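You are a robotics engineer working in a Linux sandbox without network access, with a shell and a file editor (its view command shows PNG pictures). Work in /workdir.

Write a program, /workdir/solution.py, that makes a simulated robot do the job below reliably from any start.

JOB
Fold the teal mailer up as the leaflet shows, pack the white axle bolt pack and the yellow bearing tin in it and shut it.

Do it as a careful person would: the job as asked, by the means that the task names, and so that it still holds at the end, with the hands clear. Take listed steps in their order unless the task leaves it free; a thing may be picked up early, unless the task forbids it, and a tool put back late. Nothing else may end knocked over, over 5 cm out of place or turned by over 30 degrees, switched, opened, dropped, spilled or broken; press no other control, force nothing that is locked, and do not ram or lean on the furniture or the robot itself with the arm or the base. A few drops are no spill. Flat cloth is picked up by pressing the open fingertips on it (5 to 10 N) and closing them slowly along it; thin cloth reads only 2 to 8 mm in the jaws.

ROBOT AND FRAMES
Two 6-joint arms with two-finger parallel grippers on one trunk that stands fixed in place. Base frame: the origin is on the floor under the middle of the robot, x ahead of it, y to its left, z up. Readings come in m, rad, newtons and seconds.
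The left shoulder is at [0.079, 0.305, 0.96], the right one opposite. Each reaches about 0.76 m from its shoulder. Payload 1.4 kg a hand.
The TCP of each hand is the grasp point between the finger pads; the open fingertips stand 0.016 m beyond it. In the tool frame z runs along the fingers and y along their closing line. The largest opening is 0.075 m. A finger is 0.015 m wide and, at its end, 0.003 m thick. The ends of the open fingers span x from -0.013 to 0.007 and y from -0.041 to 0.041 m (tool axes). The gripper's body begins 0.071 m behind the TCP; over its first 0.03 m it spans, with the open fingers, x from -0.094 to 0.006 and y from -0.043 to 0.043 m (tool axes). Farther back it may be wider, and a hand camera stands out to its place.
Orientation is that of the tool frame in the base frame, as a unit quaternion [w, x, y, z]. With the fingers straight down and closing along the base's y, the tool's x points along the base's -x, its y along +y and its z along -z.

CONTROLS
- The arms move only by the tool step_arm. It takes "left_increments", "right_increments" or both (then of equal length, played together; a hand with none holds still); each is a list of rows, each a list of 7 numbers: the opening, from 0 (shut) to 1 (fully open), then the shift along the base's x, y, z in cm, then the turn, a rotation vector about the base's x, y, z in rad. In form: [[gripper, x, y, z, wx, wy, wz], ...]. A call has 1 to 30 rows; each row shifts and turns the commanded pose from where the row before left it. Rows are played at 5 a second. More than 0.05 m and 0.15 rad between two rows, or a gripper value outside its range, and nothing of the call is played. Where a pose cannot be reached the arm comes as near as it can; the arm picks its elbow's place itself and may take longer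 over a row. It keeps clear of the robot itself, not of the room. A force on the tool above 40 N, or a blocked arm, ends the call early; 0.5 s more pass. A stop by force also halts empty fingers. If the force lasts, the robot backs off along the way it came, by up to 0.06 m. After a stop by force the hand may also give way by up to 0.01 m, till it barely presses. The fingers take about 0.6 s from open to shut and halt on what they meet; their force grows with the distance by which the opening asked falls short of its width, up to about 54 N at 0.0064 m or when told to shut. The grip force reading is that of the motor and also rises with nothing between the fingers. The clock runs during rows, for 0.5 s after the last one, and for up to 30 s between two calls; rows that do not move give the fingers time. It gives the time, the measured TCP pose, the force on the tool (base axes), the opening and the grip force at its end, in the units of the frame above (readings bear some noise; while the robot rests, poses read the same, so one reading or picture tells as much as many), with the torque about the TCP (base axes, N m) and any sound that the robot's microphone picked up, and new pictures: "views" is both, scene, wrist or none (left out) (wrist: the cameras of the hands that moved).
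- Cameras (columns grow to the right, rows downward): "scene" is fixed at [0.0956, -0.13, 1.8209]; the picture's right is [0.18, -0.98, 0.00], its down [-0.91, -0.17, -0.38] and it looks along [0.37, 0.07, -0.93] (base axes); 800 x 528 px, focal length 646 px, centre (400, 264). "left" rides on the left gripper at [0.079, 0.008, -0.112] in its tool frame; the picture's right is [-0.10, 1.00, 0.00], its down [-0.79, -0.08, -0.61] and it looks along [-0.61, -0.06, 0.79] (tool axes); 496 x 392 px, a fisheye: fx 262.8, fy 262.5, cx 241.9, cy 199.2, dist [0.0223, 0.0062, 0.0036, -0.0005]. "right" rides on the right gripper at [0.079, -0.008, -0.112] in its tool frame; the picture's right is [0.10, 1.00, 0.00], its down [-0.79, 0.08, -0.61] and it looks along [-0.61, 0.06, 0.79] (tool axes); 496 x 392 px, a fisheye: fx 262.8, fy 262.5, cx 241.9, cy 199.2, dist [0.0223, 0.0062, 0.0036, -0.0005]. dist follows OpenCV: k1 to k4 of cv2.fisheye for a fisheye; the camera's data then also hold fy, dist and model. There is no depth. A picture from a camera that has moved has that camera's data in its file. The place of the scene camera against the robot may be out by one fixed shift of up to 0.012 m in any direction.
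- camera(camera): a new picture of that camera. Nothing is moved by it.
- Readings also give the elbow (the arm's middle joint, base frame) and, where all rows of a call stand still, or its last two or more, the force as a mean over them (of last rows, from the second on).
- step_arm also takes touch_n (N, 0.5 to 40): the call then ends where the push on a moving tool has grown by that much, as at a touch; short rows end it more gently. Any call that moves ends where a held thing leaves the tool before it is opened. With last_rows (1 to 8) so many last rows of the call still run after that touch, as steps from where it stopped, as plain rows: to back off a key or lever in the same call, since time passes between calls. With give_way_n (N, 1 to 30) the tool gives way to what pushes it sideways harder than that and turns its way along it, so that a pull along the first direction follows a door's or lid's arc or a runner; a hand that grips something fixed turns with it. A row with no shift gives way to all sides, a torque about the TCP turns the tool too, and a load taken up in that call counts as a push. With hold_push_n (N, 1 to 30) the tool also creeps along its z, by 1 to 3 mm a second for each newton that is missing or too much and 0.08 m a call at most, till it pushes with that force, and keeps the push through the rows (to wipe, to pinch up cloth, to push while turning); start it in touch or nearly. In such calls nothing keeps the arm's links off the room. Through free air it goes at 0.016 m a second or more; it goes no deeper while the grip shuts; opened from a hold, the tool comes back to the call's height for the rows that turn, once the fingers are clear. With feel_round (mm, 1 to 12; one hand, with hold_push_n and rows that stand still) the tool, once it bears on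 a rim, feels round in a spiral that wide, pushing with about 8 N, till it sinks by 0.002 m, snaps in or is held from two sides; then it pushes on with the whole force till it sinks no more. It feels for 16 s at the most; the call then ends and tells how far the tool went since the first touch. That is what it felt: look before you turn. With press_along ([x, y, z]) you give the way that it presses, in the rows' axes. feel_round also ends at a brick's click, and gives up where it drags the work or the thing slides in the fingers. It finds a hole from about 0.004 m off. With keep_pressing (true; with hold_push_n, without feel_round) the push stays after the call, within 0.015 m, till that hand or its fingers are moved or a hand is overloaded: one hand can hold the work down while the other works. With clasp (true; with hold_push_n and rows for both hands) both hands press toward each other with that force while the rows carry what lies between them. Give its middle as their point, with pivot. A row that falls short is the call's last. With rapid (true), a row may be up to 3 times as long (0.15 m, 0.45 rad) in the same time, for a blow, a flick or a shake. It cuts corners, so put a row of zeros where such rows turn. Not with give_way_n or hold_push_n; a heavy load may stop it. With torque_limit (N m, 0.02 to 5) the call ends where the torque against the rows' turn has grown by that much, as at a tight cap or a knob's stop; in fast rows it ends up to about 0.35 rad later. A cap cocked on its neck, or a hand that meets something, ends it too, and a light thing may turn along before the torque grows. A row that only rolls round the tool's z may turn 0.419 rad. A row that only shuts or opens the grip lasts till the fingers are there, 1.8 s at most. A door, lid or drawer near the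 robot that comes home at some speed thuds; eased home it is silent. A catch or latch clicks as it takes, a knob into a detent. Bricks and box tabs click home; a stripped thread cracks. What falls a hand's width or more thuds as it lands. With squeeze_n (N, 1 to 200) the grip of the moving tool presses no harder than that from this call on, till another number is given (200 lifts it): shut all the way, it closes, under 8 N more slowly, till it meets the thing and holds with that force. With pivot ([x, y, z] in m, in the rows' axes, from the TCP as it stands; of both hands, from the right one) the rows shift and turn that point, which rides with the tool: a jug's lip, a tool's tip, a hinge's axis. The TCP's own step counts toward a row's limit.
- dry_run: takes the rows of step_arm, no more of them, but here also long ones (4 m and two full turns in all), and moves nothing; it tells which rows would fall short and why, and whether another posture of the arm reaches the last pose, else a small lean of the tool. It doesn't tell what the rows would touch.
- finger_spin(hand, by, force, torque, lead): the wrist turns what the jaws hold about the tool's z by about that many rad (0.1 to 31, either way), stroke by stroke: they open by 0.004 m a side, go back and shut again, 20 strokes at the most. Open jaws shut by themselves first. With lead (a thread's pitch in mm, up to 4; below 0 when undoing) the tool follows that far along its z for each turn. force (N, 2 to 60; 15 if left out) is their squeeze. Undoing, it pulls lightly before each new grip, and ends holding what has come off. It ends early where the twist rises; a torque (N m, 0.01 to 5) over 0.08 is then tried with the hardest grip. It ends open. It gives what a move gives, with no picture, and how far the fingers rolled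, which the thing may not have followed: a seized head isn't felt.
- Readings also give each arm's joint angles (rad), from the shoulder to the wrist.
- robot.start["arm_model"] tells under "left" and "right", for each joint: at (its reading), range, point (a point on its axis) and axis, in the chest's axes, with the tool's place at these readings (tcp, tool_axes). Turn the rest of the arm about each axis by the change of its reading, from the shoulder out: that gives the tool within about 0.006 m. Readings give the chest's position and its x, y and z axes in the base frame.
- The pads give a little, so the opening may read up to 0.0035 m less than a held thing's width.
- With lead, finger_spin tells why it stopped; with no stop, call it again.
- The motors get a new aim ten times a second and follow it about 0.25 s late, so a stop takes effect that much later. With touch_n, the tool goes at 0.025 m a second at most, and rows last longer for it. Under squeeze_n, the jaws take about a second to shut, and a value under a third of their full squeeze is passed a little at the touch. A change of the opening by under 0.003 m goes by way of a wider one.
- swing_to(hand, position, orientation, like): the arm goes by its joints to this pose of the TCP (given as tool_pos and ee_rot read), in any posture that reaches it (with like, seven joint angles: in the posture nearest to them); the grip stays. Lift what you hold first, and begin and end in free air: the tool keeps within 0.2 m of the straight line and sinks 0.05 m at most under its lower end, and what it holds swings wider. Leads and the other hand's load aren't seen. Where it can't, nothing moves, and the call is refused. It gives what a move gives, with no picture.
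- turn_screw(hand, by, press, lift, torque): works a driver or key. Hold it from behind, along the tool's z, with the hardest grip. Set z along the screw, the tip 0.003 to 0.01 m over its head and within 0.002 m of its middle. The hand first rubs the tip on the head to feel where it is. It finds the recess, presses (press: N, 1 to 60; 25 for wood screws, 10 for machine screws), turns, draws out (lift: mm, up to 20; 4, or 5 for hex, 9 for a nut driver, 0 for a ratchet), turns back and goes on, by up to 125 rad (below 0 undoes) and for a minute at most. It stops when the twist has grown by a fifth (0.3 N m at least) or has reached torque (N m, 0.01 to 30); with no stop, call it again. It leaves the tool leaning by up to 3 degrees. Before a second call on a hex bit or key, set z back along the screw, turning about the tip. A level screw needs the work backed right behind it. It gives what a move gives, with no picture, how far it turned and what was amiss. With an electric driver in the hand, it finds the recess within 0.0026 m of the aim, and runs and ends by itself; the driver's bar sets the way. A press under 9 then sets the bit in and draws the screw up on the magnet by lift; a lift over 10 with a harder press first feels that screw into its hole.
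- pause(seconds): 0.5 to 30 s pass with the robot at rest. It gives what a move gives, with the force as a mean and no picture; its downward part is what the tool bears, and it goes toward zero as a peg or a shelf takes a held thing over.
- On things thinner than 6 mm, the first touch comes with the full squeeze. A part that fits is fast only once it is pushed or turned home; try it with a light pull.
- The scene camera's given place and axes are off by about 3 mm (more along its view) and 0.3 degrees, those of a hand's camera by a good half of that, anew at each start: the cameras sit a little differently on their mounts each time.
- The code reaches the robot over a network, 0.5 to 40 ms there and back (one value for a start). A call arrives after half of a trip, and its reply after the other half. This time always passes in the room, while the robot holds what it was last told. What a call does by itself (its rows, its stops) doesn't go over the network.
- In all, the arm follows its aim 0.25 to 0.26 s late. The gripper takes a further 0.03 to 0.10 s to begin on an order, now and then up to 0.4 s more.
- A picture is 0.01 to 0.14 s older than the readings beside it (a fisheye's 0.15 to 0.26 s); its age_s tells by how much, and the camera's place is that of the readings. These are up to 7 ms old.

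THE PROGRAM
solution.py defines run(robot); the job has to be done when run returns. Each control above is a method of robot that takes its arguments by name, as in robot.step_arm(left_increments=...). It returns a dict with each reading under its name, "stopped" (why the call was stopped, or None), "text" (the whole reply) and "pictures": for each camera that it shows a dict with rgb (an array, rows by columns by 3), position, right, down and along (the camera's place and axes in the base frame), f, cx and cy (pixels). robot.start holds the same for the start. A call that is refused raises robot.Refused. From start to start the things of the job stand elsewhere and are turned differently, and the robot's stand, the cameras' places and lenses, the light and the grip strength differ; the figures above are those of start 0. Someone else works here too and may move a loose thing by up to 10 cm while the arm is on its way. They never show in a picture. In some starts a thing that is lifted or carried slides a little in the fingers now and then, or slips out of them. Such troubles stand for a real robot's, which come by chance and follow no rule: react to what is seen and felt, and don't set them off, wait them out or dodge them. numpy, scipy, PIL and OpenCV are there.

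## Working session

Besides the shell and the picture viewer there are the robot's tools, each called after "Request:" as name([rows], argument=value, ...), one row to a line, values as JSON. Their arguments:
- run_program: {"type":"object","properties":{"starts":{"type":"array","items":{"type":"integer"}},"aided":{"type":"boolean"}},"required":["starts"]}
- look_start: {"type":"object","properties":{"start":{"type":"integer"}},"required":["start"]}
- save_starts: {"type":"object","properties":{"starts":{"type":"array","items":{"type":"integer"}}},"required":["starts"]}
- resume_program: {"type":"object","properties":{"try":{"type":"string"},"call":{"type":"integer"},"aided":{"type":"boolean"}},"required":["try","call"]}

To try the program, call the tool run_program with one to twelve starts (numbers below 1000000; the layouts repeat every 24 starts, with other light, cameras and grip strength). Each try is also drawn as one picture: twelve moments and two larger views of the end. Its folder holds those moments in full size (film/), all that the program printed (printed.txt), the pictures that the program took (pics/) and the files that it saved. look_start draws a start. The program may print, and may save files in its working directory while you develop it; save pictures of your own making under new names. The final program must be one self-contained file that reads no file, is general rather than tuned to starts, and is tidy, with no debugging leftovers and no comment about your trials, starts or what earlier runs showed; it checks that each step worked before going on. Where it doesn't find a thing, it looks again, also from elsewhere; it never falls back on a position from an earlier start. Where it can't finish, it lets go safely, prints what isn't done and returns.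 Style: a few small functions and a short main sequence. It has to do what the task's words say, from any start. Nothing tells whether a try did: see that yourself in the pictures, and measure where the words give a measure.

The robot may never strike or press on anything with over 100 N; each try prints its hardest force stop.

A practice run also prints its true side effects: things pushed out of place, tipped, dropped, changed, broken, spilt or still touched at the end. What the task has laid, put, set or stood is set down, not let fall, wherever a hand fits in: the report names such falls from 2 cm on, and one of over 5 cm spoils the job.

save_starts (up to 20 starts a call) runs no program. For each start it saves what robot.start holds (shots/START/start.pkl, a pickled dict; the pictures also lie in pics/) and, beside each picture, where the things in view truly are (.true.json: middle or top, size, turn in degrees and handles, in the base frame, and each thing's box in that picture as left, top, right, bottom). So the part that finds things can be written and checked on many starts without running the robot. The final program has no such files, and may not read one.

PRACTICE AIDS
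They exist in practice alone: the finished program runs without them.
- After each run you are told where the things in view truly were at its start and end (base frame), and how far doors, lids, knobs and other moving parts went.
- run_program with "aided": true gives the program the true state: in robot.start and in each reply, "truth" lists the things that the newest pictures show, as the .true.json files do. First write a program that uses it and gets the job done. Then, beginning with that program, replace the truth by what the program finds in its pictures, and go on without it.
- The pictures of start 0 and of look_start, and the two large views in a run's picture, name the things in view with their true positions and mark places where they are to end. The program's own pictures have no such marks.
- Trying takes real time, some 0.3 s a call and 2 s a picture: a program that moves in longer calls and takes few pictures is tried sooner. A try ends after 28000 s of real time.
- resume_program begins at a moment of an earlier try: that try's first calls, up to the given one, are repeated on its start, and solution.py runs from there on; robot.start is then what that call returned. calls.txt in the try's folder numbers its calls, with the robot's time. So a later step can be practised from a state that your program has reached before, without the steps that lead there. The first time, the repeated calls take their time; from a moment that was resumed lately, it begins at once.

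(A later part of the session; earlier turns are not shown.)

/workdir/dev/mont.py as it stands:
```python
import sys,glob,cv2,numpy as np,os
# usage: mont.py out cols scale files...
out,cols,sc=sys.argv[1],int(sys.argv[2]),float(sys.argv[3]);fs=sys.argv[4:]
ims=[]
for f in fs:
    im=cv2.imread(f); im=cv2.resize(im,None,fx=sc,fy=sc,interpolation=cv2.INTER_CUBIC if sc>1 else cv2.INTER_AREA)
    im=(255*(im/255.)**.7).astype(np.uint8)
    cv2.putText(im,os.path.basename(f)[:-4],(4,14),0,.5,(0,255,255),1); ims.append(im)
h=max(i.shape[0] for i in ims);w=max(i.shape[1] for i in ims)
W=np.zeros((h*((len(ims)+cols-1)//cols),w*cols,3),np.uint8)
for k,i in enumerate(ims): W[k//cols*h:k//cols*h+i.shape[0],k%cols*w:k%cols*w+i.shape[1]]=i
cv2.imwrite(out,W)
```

```bash
cd /workdir; cat src/40_cell.py src/50_touch.py
```

```text
# ---------------------------------------------------------------- what is known of hands and mailer

# One Kalman filter holds each arm's errors (joint zeros, foot, camera seat),
# the scene camera's shift, and the mailer's x, y and yaw.
ARM_SPREAD = [.6, .6, .8, 4, 3, 4.5, 16, 16, 9, 2, 2, 2]
PART = {"left": slice(0, 12), "right": slice(12, 24), "scene": slice(24, 27), "mailer": slice(27, 30)}
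PICTURE_NOISE = np.diag([1, 1, 1, .3, .3, .3]) ** 2
TOP = shift(0, 0, TABLE)


class Trouble(Exception):
    """A step has failed for good."""


class Cell:
    """The robot and the mailer: moves in true poses and learns from every picture."""

    def __init__(self, arms):
        self.arms, self.folds, self.edge, self.load = arms, {}, None, None
        self.state = np.zeros(30)
        self.spread = np.diag(np.array(2 * ARM_SPREAD + [8, 8, 8, 1, 1, 1], float) ** 2)
        for hand in HANDS:
            T = tip_at((400, -200 * SIDE[hand], 850), attitude(0, 0, 180))
            self.learn(self.effect(hand, T, T[:3, 3])[:3], np.zeros(3), np.eye(3) / 5 ** 2)

    @property
    def place(self):
        return self.state[PART["mailer"]]

    @property
    def box(self):
        return on_table(*self.place)

    @property
    def bench(self):
        """The x at which the mailer is worked on."""
        return max(398, self.edge + 100)

    def effect(self, hand, T, about):
        """How the arm's errors shift and turn the hand's camera round a point."""
        H = np.zeros((6, len(self.state)))
        turns = [np.r_[np.radians(np.cross(axis, about - point)), axis] for axis, point in joint_axes(hand, T)]
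        H[:, PART[hand]] = np.c_[np.transpose(turns), np.eye(6, 3), np.r_[T[:3, :3], np.zeros((3, 3))]]
        return H

    def learn(self, H, miss, known):
        gain = self.spread @ H.T @ np.linalg.solve(known @ H @ self.spread @ H.T + np.eye(len(H)), known)
        self.state = self.state + gain @ miss
        self.spread = self.spread - gain @ H @ self.spread

    def truly(self, hand, T):
        """Where the tool is when it reads T."""
        errors = self.state[PART[hand]]
        for (axis, point), angle in list(zip(joint_axes(hand, T), errors))[::-1]:
            T = turn(axis, angle, point) @ T
        return shift(errors[6:9]) @ T

    def reading_for(self, hand, wanted):
        T = wanted
        for _ in range(3):
            T = nudged(T, difference(wanted, self.truly(hand, T)))
        return T

    def tool(self, hand):
        return self.truly(hand, self.arms.tool(hand))

    def tip(self, hand, frame=None):
        """The point between the fingertips, in the box frame unless another is named."""
        return Stop(inverse(self.box if frame is None else frame) @ self.tool(hand)).tip

    def command(self, hand, stop):
        T = self.reading_for(hand, stop.pose)
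        return straining(hand, T, stop.force, apply(T, stop.point)), stop.opening

    def go(self, ways, step=35, frame=None, **options):
        """Moves the hands along lists of waypoints, which are given in the box frame unless another is named."""
        frame = self.box if frame is None else frame
        return self.arms.move({h: [self.command(h, stop.moved(frame)) for stop in way] for h, way in ways.items()},
                              step, **options)

    def fly(self, ways, frame=None):
        """Like go, for ways that end in free air; makes sure that the hands get there."""
        arrived = self.go(ways, frame=frame)
        self.arms.settle()
        if any([self.arms.regain(hand) for hand in ways]) or not arrived:
            self.go({hand: way[-1:] for hand, way in ways.items()}, frame=frame)

    def insist(self, stops, axes, slack, frame=None):
        """Leads the hands on till their fingertips lag by less than slack along the axes; gives the leads."""
        leads = {hand: np.zeros(3) for hand in stops}
        for _ in range(3):
            lags = {hand: (stop.tip - self.tip(hand, frame)) * axes for hand, stop in stops.items()}
            if max(map(np.linalg.norm, lags.values())) < slack:
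                break
            leads = {hand: leads[hand] + lags[hand].clip(-20, 20) for hand in stops}
            self.go({hand: [stop.moved(shift(leads[hand]))] * 2 for hand, stop in stops.items()}, 10, frame)
        return leads

    def grip(self, hand, opening, **options):
        self.arms.move({hand: [(self.arms.aim[hand], opening)]}, **options)

    def view(self, camera):
        self.arms.settle()
        view = View(self.arms.robot.camera(camera=camera)["pictures"][camera])
        seat = shift(self.state[PART[camera]][-3:])
        if camera in HANDS:
            seat = self.tool(camera) @ seat @ inverse(self.arms.tool(camera))
        view.camera = seat @ view.camera
        for hand in HANDS:
            hide_hand(view, hand, self.tool(hand), self.arms.width(hand), hand == camera)
        return view

    def moved(self, distance, angle, place=None):
        """Notes that the mailer may have moved by about so much, from its last place or from the given one."""
        part = PART["mailer"]
        self.state[part] = self.place if place is None else place
        self.spread[part, part] += np.diag([distance, distance, angle]) ** 2

    def fit(self, camera, view, expected, loose, doubted):
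        """The model drawn onto a view, as fit_mailer gives it, after a scan of each doubted crease."""
        seen, folds = self.box, dict(self.folds)
        loose = {**dict.fromkeys(self.folds, 1.5), **dict.fromkeys(doubted, 4), **loose}
        for sharp in (False, True)[:1 + bool(doubted)]:
            for name in doubted:
                folds[name] = scan_crease(view, seen, folds, name, self.folds.get(name, 0), sharp)
            reaches = REACHES[-4:] if sharp else REACHES[3 * (camera == "scene"):]
            seen, folds, share, known = fit_mailer(view, self.box, seen, folds, expected, loose, reaches)
        return seen, folds, share, known

    def look(self, camera, loose={}, doubted=()):
        """Fits the mailer in a new picture, with these creases loose or in doubt; tells whether it fits."""
        view = self.view(camera)
        if camera in HANDS:
            H, noise = -self.effect(camera, self.arms.tool(camera), self.box[:3, 3]), PICTURE_NOISE
        else:
            H, noise = -np.eye(6, 3) @ np.eye(30)[PART["scene"]], 4 * PICTURE_NOISE
        H[:, PART["mailer"]] = np.eye(6)[:, (0, 1, 5)]
        expected = H @ self.spread @ H.T + 6 * PICTURE_NOISE
        seen, folds, share, known = self.fit(camera, view, expected, loose, doubted)
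        if share < .7:
            wide = 16 * expected + H[:, PART["mailer"]] @ np.diag([20, 20, 6]) ** 2 @ H[:, PART["mailer"]].T
            again = self.fit(camera, view, wide, loose, doubted)
            if again[2] > max(.7, share + .1):
                (seen, folds, share, known), expected = again, wide
                self.moved(10, 3)
        self.note(camera, view, seen, folds, share)  # dev
        if share > .5:
            whole = difference(seen, self.box)
            miss = whole + np.linalg.solve(known + 1e-6 * np.eye(6), np.linalg.solve(expected, whole))
            self.learn(H, miss, np.linalg.solve(known @ noise + np.eye(6), known))
            self.folds = folds
        return share > .5

    def track(self, camera, loose={}, doubted=()):
        """Like look, but searches for the mailer where it has gone from its place or changed its shape."""
        if self.look(camera, loose, doubted):
            return
        known = self.state, self.spread
        standing = [name for name in ("back", "lid", "front") if name in self.folds and name not in doubted]
        for other in ("scene", *HANDS):
            found = Map(self.view(other)).mailer(self.folds, self.place[:2], 150, self.place[2] + np.arange(-48, 49, 6))
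            for place, doubts in ((found, doubted), (None, [*standing, *doubted])):
                self.state, self.spread = known[0].copy(), known[1].copy()
                self.moved(8, 3, place)
                if self.look(camera, loose, doubts) or other != camera and self.look(other, loose, doubts):
                    return
        raise Trouble("the mailer does not look as it should")

    def angle(self, camera, name, loose={}):
        """Measures a crease, whatever its angle may be."""
        self.track(camera, loose, [name])
        return self.folds[name]

    def note(self, *what):  # dev
        pass  # dev


# ---------------------------------------------------------------- fingers on card

def finger_corners(opening, finger):
    """Points along the edges of one finger, or of both for finger 0, in the tool frame."""
    up = np.arange(0, 61, 2.)
    back, thick = (np.interp(up, (0, 10, 20, 40, 60), t) for t in ((-4, -13, -22, -38, -58), (3, 5, 7, 11, 17)))
    sides = [s * (opening / 2 + thick) for s in (-1, 1)] if finger == 0 else \
        [finger * (opening / 2 + t) for t in (0 * thick, thick)]
    return np.vstack([np.c_[x, y, TIP - up] for x in (back, 0 * up + 6) for y in sides])


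def pushing(panel, folds, place, A, opening=0, finger=0, newtons=0, gap=0):
    """The waypoint at which a finger rests against a panel's outer face, its tip at that place of the blank."""
    T, tip = panel_poses(folds)[panel], np.array([0, finger * opening / 2, TIP])
    corners = finger_corners(opening, finger)
    local = apply(A, corners - tip) @ T[:3, :3] + (*place, 0)
    height = np.where(panel_at(local) >= 0, local[:, 2], -99)
    point = apply(T, (*place, -CARD / 2 - gap - height.max()))
    return Stop(shift(point - apply(A, tip)) @ A, opening, newtons * T[:3, 2], corners[height.argmax()])


def scooping(panel, folds, place, A, opening, finger, depth, newtons):
    """The waypoint at which a panel's edge lies on the pad, depth from the fingertip."""
    T = panel_poses(folds)[panel]
    contact, normal = np.array([0, finger * opening / 2, TIP - depth]), -finger * A[:3, 1]
    force = normal * newtons / max(normal @ T[:3, 2], .6)
    return Stop(shift(apply(T, (*place, -CARD / 2)) - apply(A, contact)) @ A, opening, force, contact)


def holding(place, A, opening=0, newtons=20):
    """The waypoint at which the fingertips press the card onto the table."""
    lowest = apply(A, finger_corners(opening, 0) - (0, 0, TIP))[:, 2].min()
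    return at((*place, CARD - lowest), A, opening, 0, (0, 0, -newtons))


def press_down(cell, hand, hold):
    cell.go({hand: [hold.raised(10)]})
    cell.go({hand: [hold.raised(-2), hold]}, step=8)


def lift_off(cell, hand, hold, height=90):
    cell.go({hand: [hold.raised(-2), hold.raised(height)]}, step=20)


def sided(hand, *stops):
    """Waypoints laid out for the right hand on the right side, for this hand on its own side."""
    return [stop if hand == "right" else stop.mirrored() for stop in stops]


def other(hand):
    return HANDS[hand == "left"]


BESIDE = at((170, -40, 120), attitude(-10, 25, -45), 36)


def stand_by(cell, hands=HANDS):
    cell.fly({hand: sided(hand, BESIDE) for hand in hands})


def until(done, action, what, tries=3):
    """Repeats an action till its result is there."""
    for _ in range(tries):
        action()
        if done():
            return
    raise Trouble(what)
```

```bash
cd /workdir; P=runs/058_start27/pics; python3 dev/mont.py /tmp/m.jpg 4 0.8 $P/412_right.png $P/418_left.png $P/424_right.png $P/430_scene.png $P/433_left.png $P/434_scene.png $P/441_left.png $P/446_right.png $P/452_left.png $P/461_right.png $P/462_scene.png $P/464_scene.png; ls runs/058_start27/film; head -20 runs/058_start27/calls.txt
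```

```text
00_0s.png
01_49s.png
02_73s.png
03_127s.png
04_230s.png
05_368s.png
06_461s.png
07_569s.png
08_655s.png
09_809s.png
10_864s.png
11_881s.png
1 3.2 s step_arm
2 4.3 s pause
3 4.4 s camera
4 11.1 s step_arm
5 12.3 s pause
6 12.3 s camera
7 12.5 s camera
8 14.5 s step_arm
9 15.7 s pause
10 15.7 s camera
11 15.9 s camera
12 18.7 s step_arm
13 19.8 s pause
14 19.9 s camera
15 20.1 s camera
16 20.4 s camera
17 20.6 s camera
18 24.0 s step_arm
19 25.1 s pause
20 25.2 s camera
```

View /tmp/m.jpg

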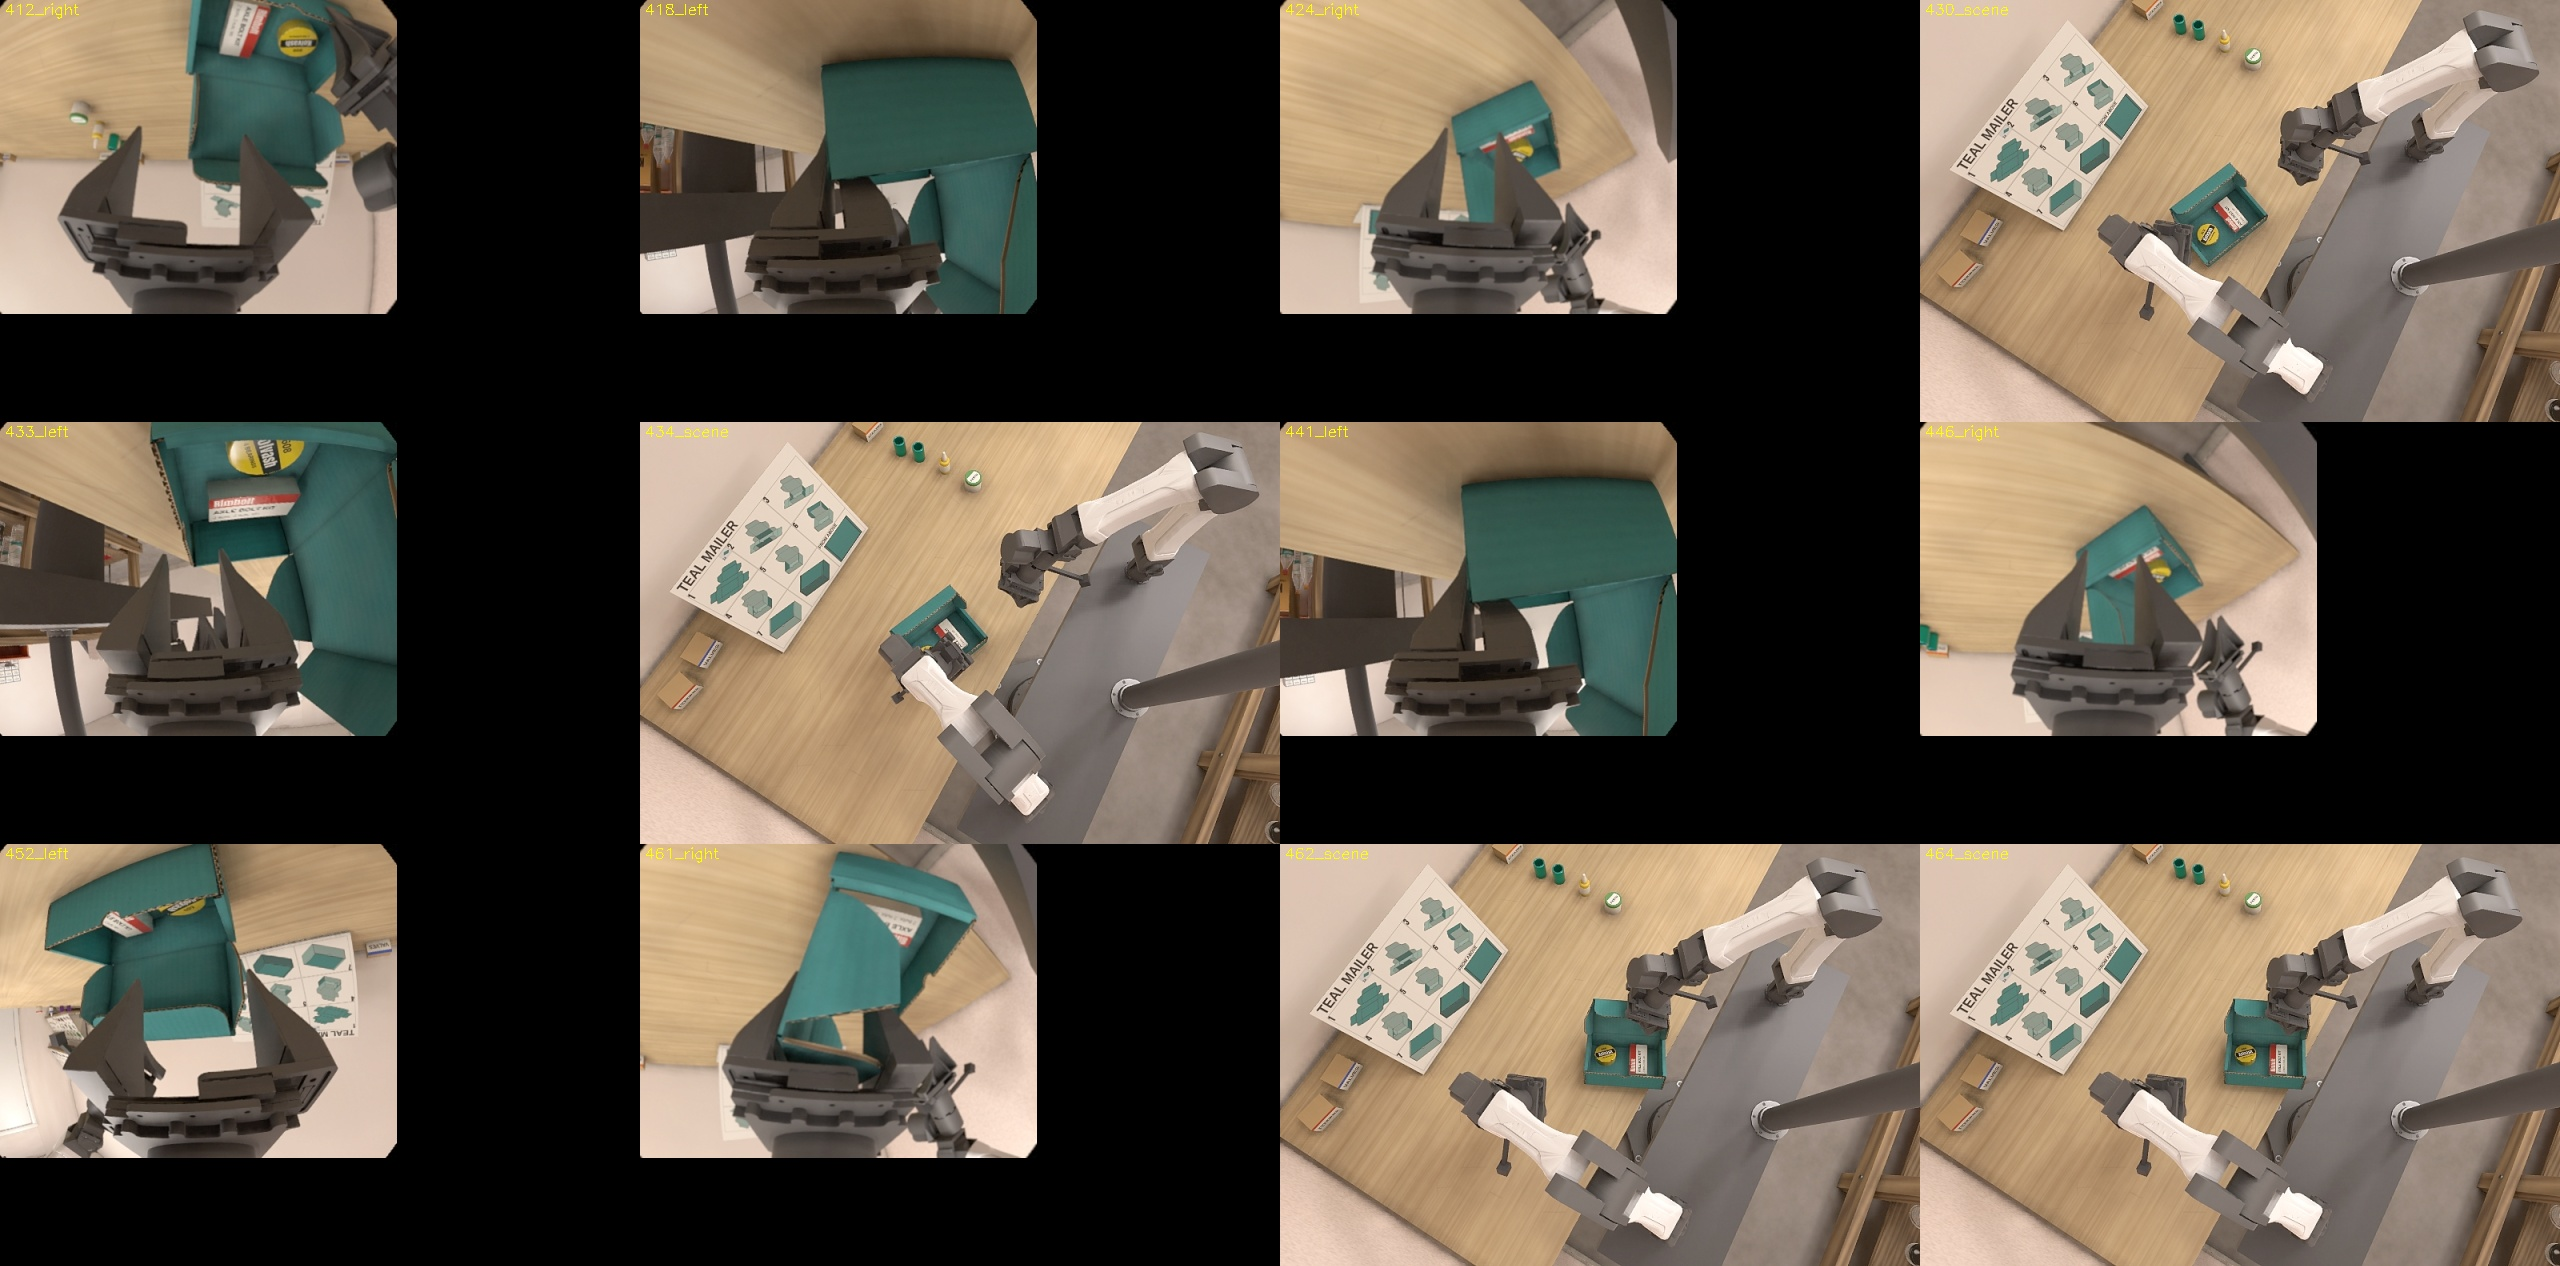

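```bash
cd /workdir; cat dev/full.py dev/x.sh dev/lg.sh dev/all.py; cat dev/lab.py
```

```text
def run(robot):
    steps=[s[1:] for s in STEPS]
    lab(robot,steps[-1:] if robot.start['time']>0 else steps)
#!/bin/bash
# build an experiment: solution.py = all + given file
cd /workdir; (echo "exec(open('/workdir/dev/all.py').read())"; cat "$@") > solution.py; python3 -c "compile(open('solution.py').read(),'s','exec')"
#!/bin/bash
# dev/lg.sh run start from-pattern [to-pattern]
sed -n "/$3/,/${4:-ZZZZ}/p" /workdir/runs/$1_start$2/log.txt | grep -v "^ *File\|^    \|Traceback\|^r/src\|^$" | sed 's/ w[0-9]* F/F/g; s/moved(-*[01],-*[01],-*[01]) //; s/(the readings are.*//; s/-0\([,)]\)/0\1/g' | cut -c1-${W:-160}
import glob as _g
for _f in sorted(_g.glob('/workdir/src/*.py'))+['/workdir/dev/check.py','/workdir/dev/lab.py']: exec(compile(open(_f).read(),_f,'exec'))
# practice helpers (dev only)
import pickle,os,glob,time as _time
TRUE_NAMES={'front wall':'front','back wall':'back','lid':'lid','tuck flap':'tuck'}
for _s in SIDE:
    TRUE_NAMES.update({f'{_s} front ear':f'{_s} front ear',f'{_s} back ear':f'{_s} back ear',f'{_s} lid wing':f'{_s} wing',f'{_s} outer wall':f'{_s} outer',f'{_s} wall top':f'{_s} top',f'{_s} inner wall':f'{_s} inner'})
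class Spy:
    """wraps the robot: logs replies and truth, keeps state for resuming"""
    def __init__(s,r): s.r=r;s.start=r.start;s.Refused=r.Refused;s.log=[];s.folds={};s.B=None;s.tilt=0;s.things={};s.states={};s.fresh=set();s.eat(r.start)
    def eat(s,r):
        t=r.get('truth') or []
        if isinstance(t,dict): t=t['things']
        if t: s.fresh=set()
        for q in t:
            s.things[q['name']]=q;n=TRUE_NAMES.get(q['name'][12:])
            if n and 'now' in q: s.folds[n]=q['now'];s.fresh.add(n)
            if q['name']=='teal mailer': s.B=on_table(1000*q['centre'][0],1000*q['centre'][1],q['yaw']);s.tilt=q['tilt'];s.z=q['centre'][2];s.fresh.add('floor')
    def __getattr__(s,n):
        f=getattr(s.r,n)
        def g(**k):
            r=f(**k);s.eat(r);s.log.append(n);s.last=r
            if n!='dry_run':
                x=[l for l in r['text'].split('\n') if l and not l.startswith(('left_','right_','chest','time','Pictures','picture','stops so far')) and 'joints allow' not in l]
                if (x and n!='camera') or r['stopped']: log('  |',len(s.log),(r['stopped'] or ' | '.join(x))[:130])
            return r
        return g
import copy
class LabArms(Arms):
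    def push(self, hand):
        """The force (N) that the fingertips exert, from how far the joints have given way."""
        T = self.tool(hand)
        aimed, reached = joints(hand, self.aim[hand]), joints(hand, T)
        if aimed is None or reached is None:
            return np.zeros(3)
        tip = apply(T, (0, 0, TIP))
        levers = np.array([np.cross(axis, tip - origin) / 1000 for axis, origin in joint_axes(hand, T)])
        signs = SIDE[hand] ** np.array([1, 0, 0, 0, 1, 1])
        return np.linalg.lstsq(levers, JOINT_STIFFNESS * (aimed[0] - reached[0]) * signs, rcond=None)[0]
    def move(s,ways,step=35,**o):
        for h,w in ways.items():
            for T,_ in w:
                if T is not None and joint_room(h,T)<0: log('LIMIT',h,T[:3,3].round(),round(joint_room(h,T),2))
        ok=super().move(ways,step,**o);s.lab.snap();return ok
    def wait(s,t): super().wait(t);s.lab.snap()
def log(*a): print(*a,file=open('log.txt','a'))
class Lab(Cell):
    cams=True
    def __init__(s,robot):
        s.spy=Spy(robot);a=LabArms(s.spy);a.lab=s;super().__init__(a);s.keep={};s.n=0;s.base=0
        if robot.start['time']>0:
            k=s.key();best=None
            for f in sorted(glob.glob('/workdir/runs/*/states.pkl'))[::-1][:80]:
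                try: S=pickle.load(open(f,'rb'))
                except Exception: continue
                for q,st in S.items():
                    d=.1*abs(q[0]-k[0])+500*(abs(np.subtract(q[1],k[1])).max()+abs(np.subtract(q[2],k[2])).max())
                    if len(st)==10 and(best is None or d<best[0]): best=(d,f,st)
                if best and best[0]<.15: break
            if best[0]>2.5: raise SystemError(f'NO STATE {k} {best[:2]}')
            a.aim,a.opening,s.keep,s.spy.folds,s.spy.B,s.state,s.spread,s.folds,s.edge,s.load=best[2];s.load=s.load and (s.load[0],Stop(*s.load[1]));s.base=s.keep['calls'];log('resumed',s.base)
    def key(s): r=s.arms.reply;return (round(r['time'],1),tuple(np.round(r['right_tool_pos'],3)),tuple(np.round(r['left_tool_pos'],3)))
    def snap(s):
        s.keep['calls']=s.base+len(s.spy.log)
        s.spy.states[s.key()]=copy.deepcopy((s.arms.aim,s.arms.opening,s.keep,s.spy.folds,s.spy.B,s.state,s.spread,s.folds,s.edge,s.load and (s.load[0],tuple(s.load[1]))))
    def save(s): pickle.dump(s.spy.states,open('states.pkl','wb'))
    def note(s,cam,view,seen,folds,share):
        s.n=s.base+len(s.spy.log);cv2.imwrite(f'fit{s.n:03d}.jpg',overlay(view,seen,folds,f'{s.n} {share:.2f}'));s._last=(seen,folds,share)
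    def err(s):
        sp=s.spy
        if sp.B is None or 'floor' not in sp.fresh: return ''
        D=inverse(s.box)@sp.B;return f" box({D[0,3]:.0f},{D[1,3]:.0f},{yaw_of(D):.0f}"+(f",t{sp.tilt},z{sp.z*1000-741:.0f})" if sp.tilt else ')')
    def look(s,cam,loose={},doubted=()):
        b0=s.box;pre=copy.deepcopy((s.state,s.spread,s.folds,{q:v for q,v in s.arms.reply.items() if q!='pictures'}))
        q=super().look(cam,loose,doubted);D=inverse(b0)@s.box;sp=s.spy
        if loose or doubted or not q: pickle.dump((cam,loose,doubted,pre,sp.last,dict(sp.folds),sp.B),open(f'look{s.n:03d}.pkl','wb'))
        log(f'  look{s.n} {cam[0]} {s._last[2]:.2f}{"" if q else " FAIL"} moved({D[0,3]:.0f},{D[1,3]:.0f},{yaw_of(D):.0f}){s.err()}',' '.join(f"{short(n)}:{s._last[1].get(n,0):.0f}({sp.folds.get(n,0):.0f}{'' if n in sp.fresh else '?'})" for n in {**dict.fromkeys(doubted),**loose}));s.snap();return q
    def track(s,cam,loose={},doubted=()):
        if 'truth' not in s.spy.start or not s.folds: return super().track(cam,loose,doubted)
        st=s.state.copy(),s.spread.copy()
        try: super().track(cam,loose,doubted)
        except Trouble:
            s.state,s.spread=st;B=s.spy.B;s.moved(1,1,(B[0,3],B[1,3],yaw_of(B)));s.folds.update({n:v for n,v in s.spy.folds.items() if n in s.spy.fresh});log('  RESCUED')
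    def say(s,tag='',hands=HANDS,names=None,finger=0,cam=None):
        if cam and s.cams and 'truth' in s.spy.start: s.spy.camera(camera=cam)
        sp=s.spy;Bi=inverse(s.box);r=s.arms.reply;s.snap();t=f"#{s.base+len(sp.log)} t{r['time']:.0f} {tag}:"
        for h in hands: t+=f" {h[0]}{apply(Bi@s.tool(h),[0,finger*s.arms.width(h)/2,TIP]).round().astype(int).tolist()} w{s.arms.width(h):.0f} F{(-Bi[:3,:3]@r[h+'_force']).round().astype(int).tolist()}"
        if cam and s.cams: t+=s.err()+' '+' '.join(f"{short(n)}{'=' if n in sp.fresh else '~'}{sp.folds[n]:.0f}" for n in names or sp.folds if n in sp.folds and(names or abs(sp.folds[n])>1.5))
        log(t.replace(', ',','))
def short(n): return ''.join(w[0] for w in n.split()) if ' ' in n else n
def lab(robot,steps,cams=True):
    import traceback
    c=Lab(robot);c.cams=cams
    try:
        for st in steps:
            f,*a=st if isinstance(st,tuple) else (st,)
            log(f'== {f.__name__}',*[getattr(x,'name',x) for x in a],'from call',c.base+len(c.spy.log),'place',c.place.round());f(c,*a);c.snap();c.save()
        print('done',c.base+len(c.spy.log))
    except Exception as e:
        log(traceback.format_exc()[-600:]);print('FAILED in',f.__name__,repr(e)[:100])
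    c.save()
def probe(c,tag,panel,finger,hand='right',names=('lid','tuck','back')):
    """where a fingertip truly is in a panel's frame, by the hand's camera"""
    st=c.state.copy(),c.spread.copy(),dict(c.folds)
    c.spy.camera(camera=hand);sp=c.spy;c.folds.update({n:sp.folds[n] for n in names if n in sp.fresh});c.moved(1,.5,(sp.B[0,3],sp.B[1,3],yaw_of(sp.B)))
    pt=lambda: apply(inverse(c.box@panel_poses(c.folds)[panel])@c.tool(hand),(6,finger*c.arms.width(hand)/2,TIP)).round().astype(int).tolist()
    a=pt();c.spread[PART[hand],PART[hand]]+=np.diag([.3,.3,.3,1,1,1,4,4,4,0,0,0])**2
    q=Cell.look(c,hand,{n:.5 for n in names})
    log(f"#{c.base+len(sp.log)} {tag}: believed {a} seen {pt()} {c._last[2]:.2f} w{c.arms.width(hand):.0f} push {(inverse(c.box)[:3,:3]@c.arms.push(hand)).round(1)}",' '.join(f"{n}={sp.folds[n]:.0f}" for n in names))
    c.state,c.spread,c.folds=st
```

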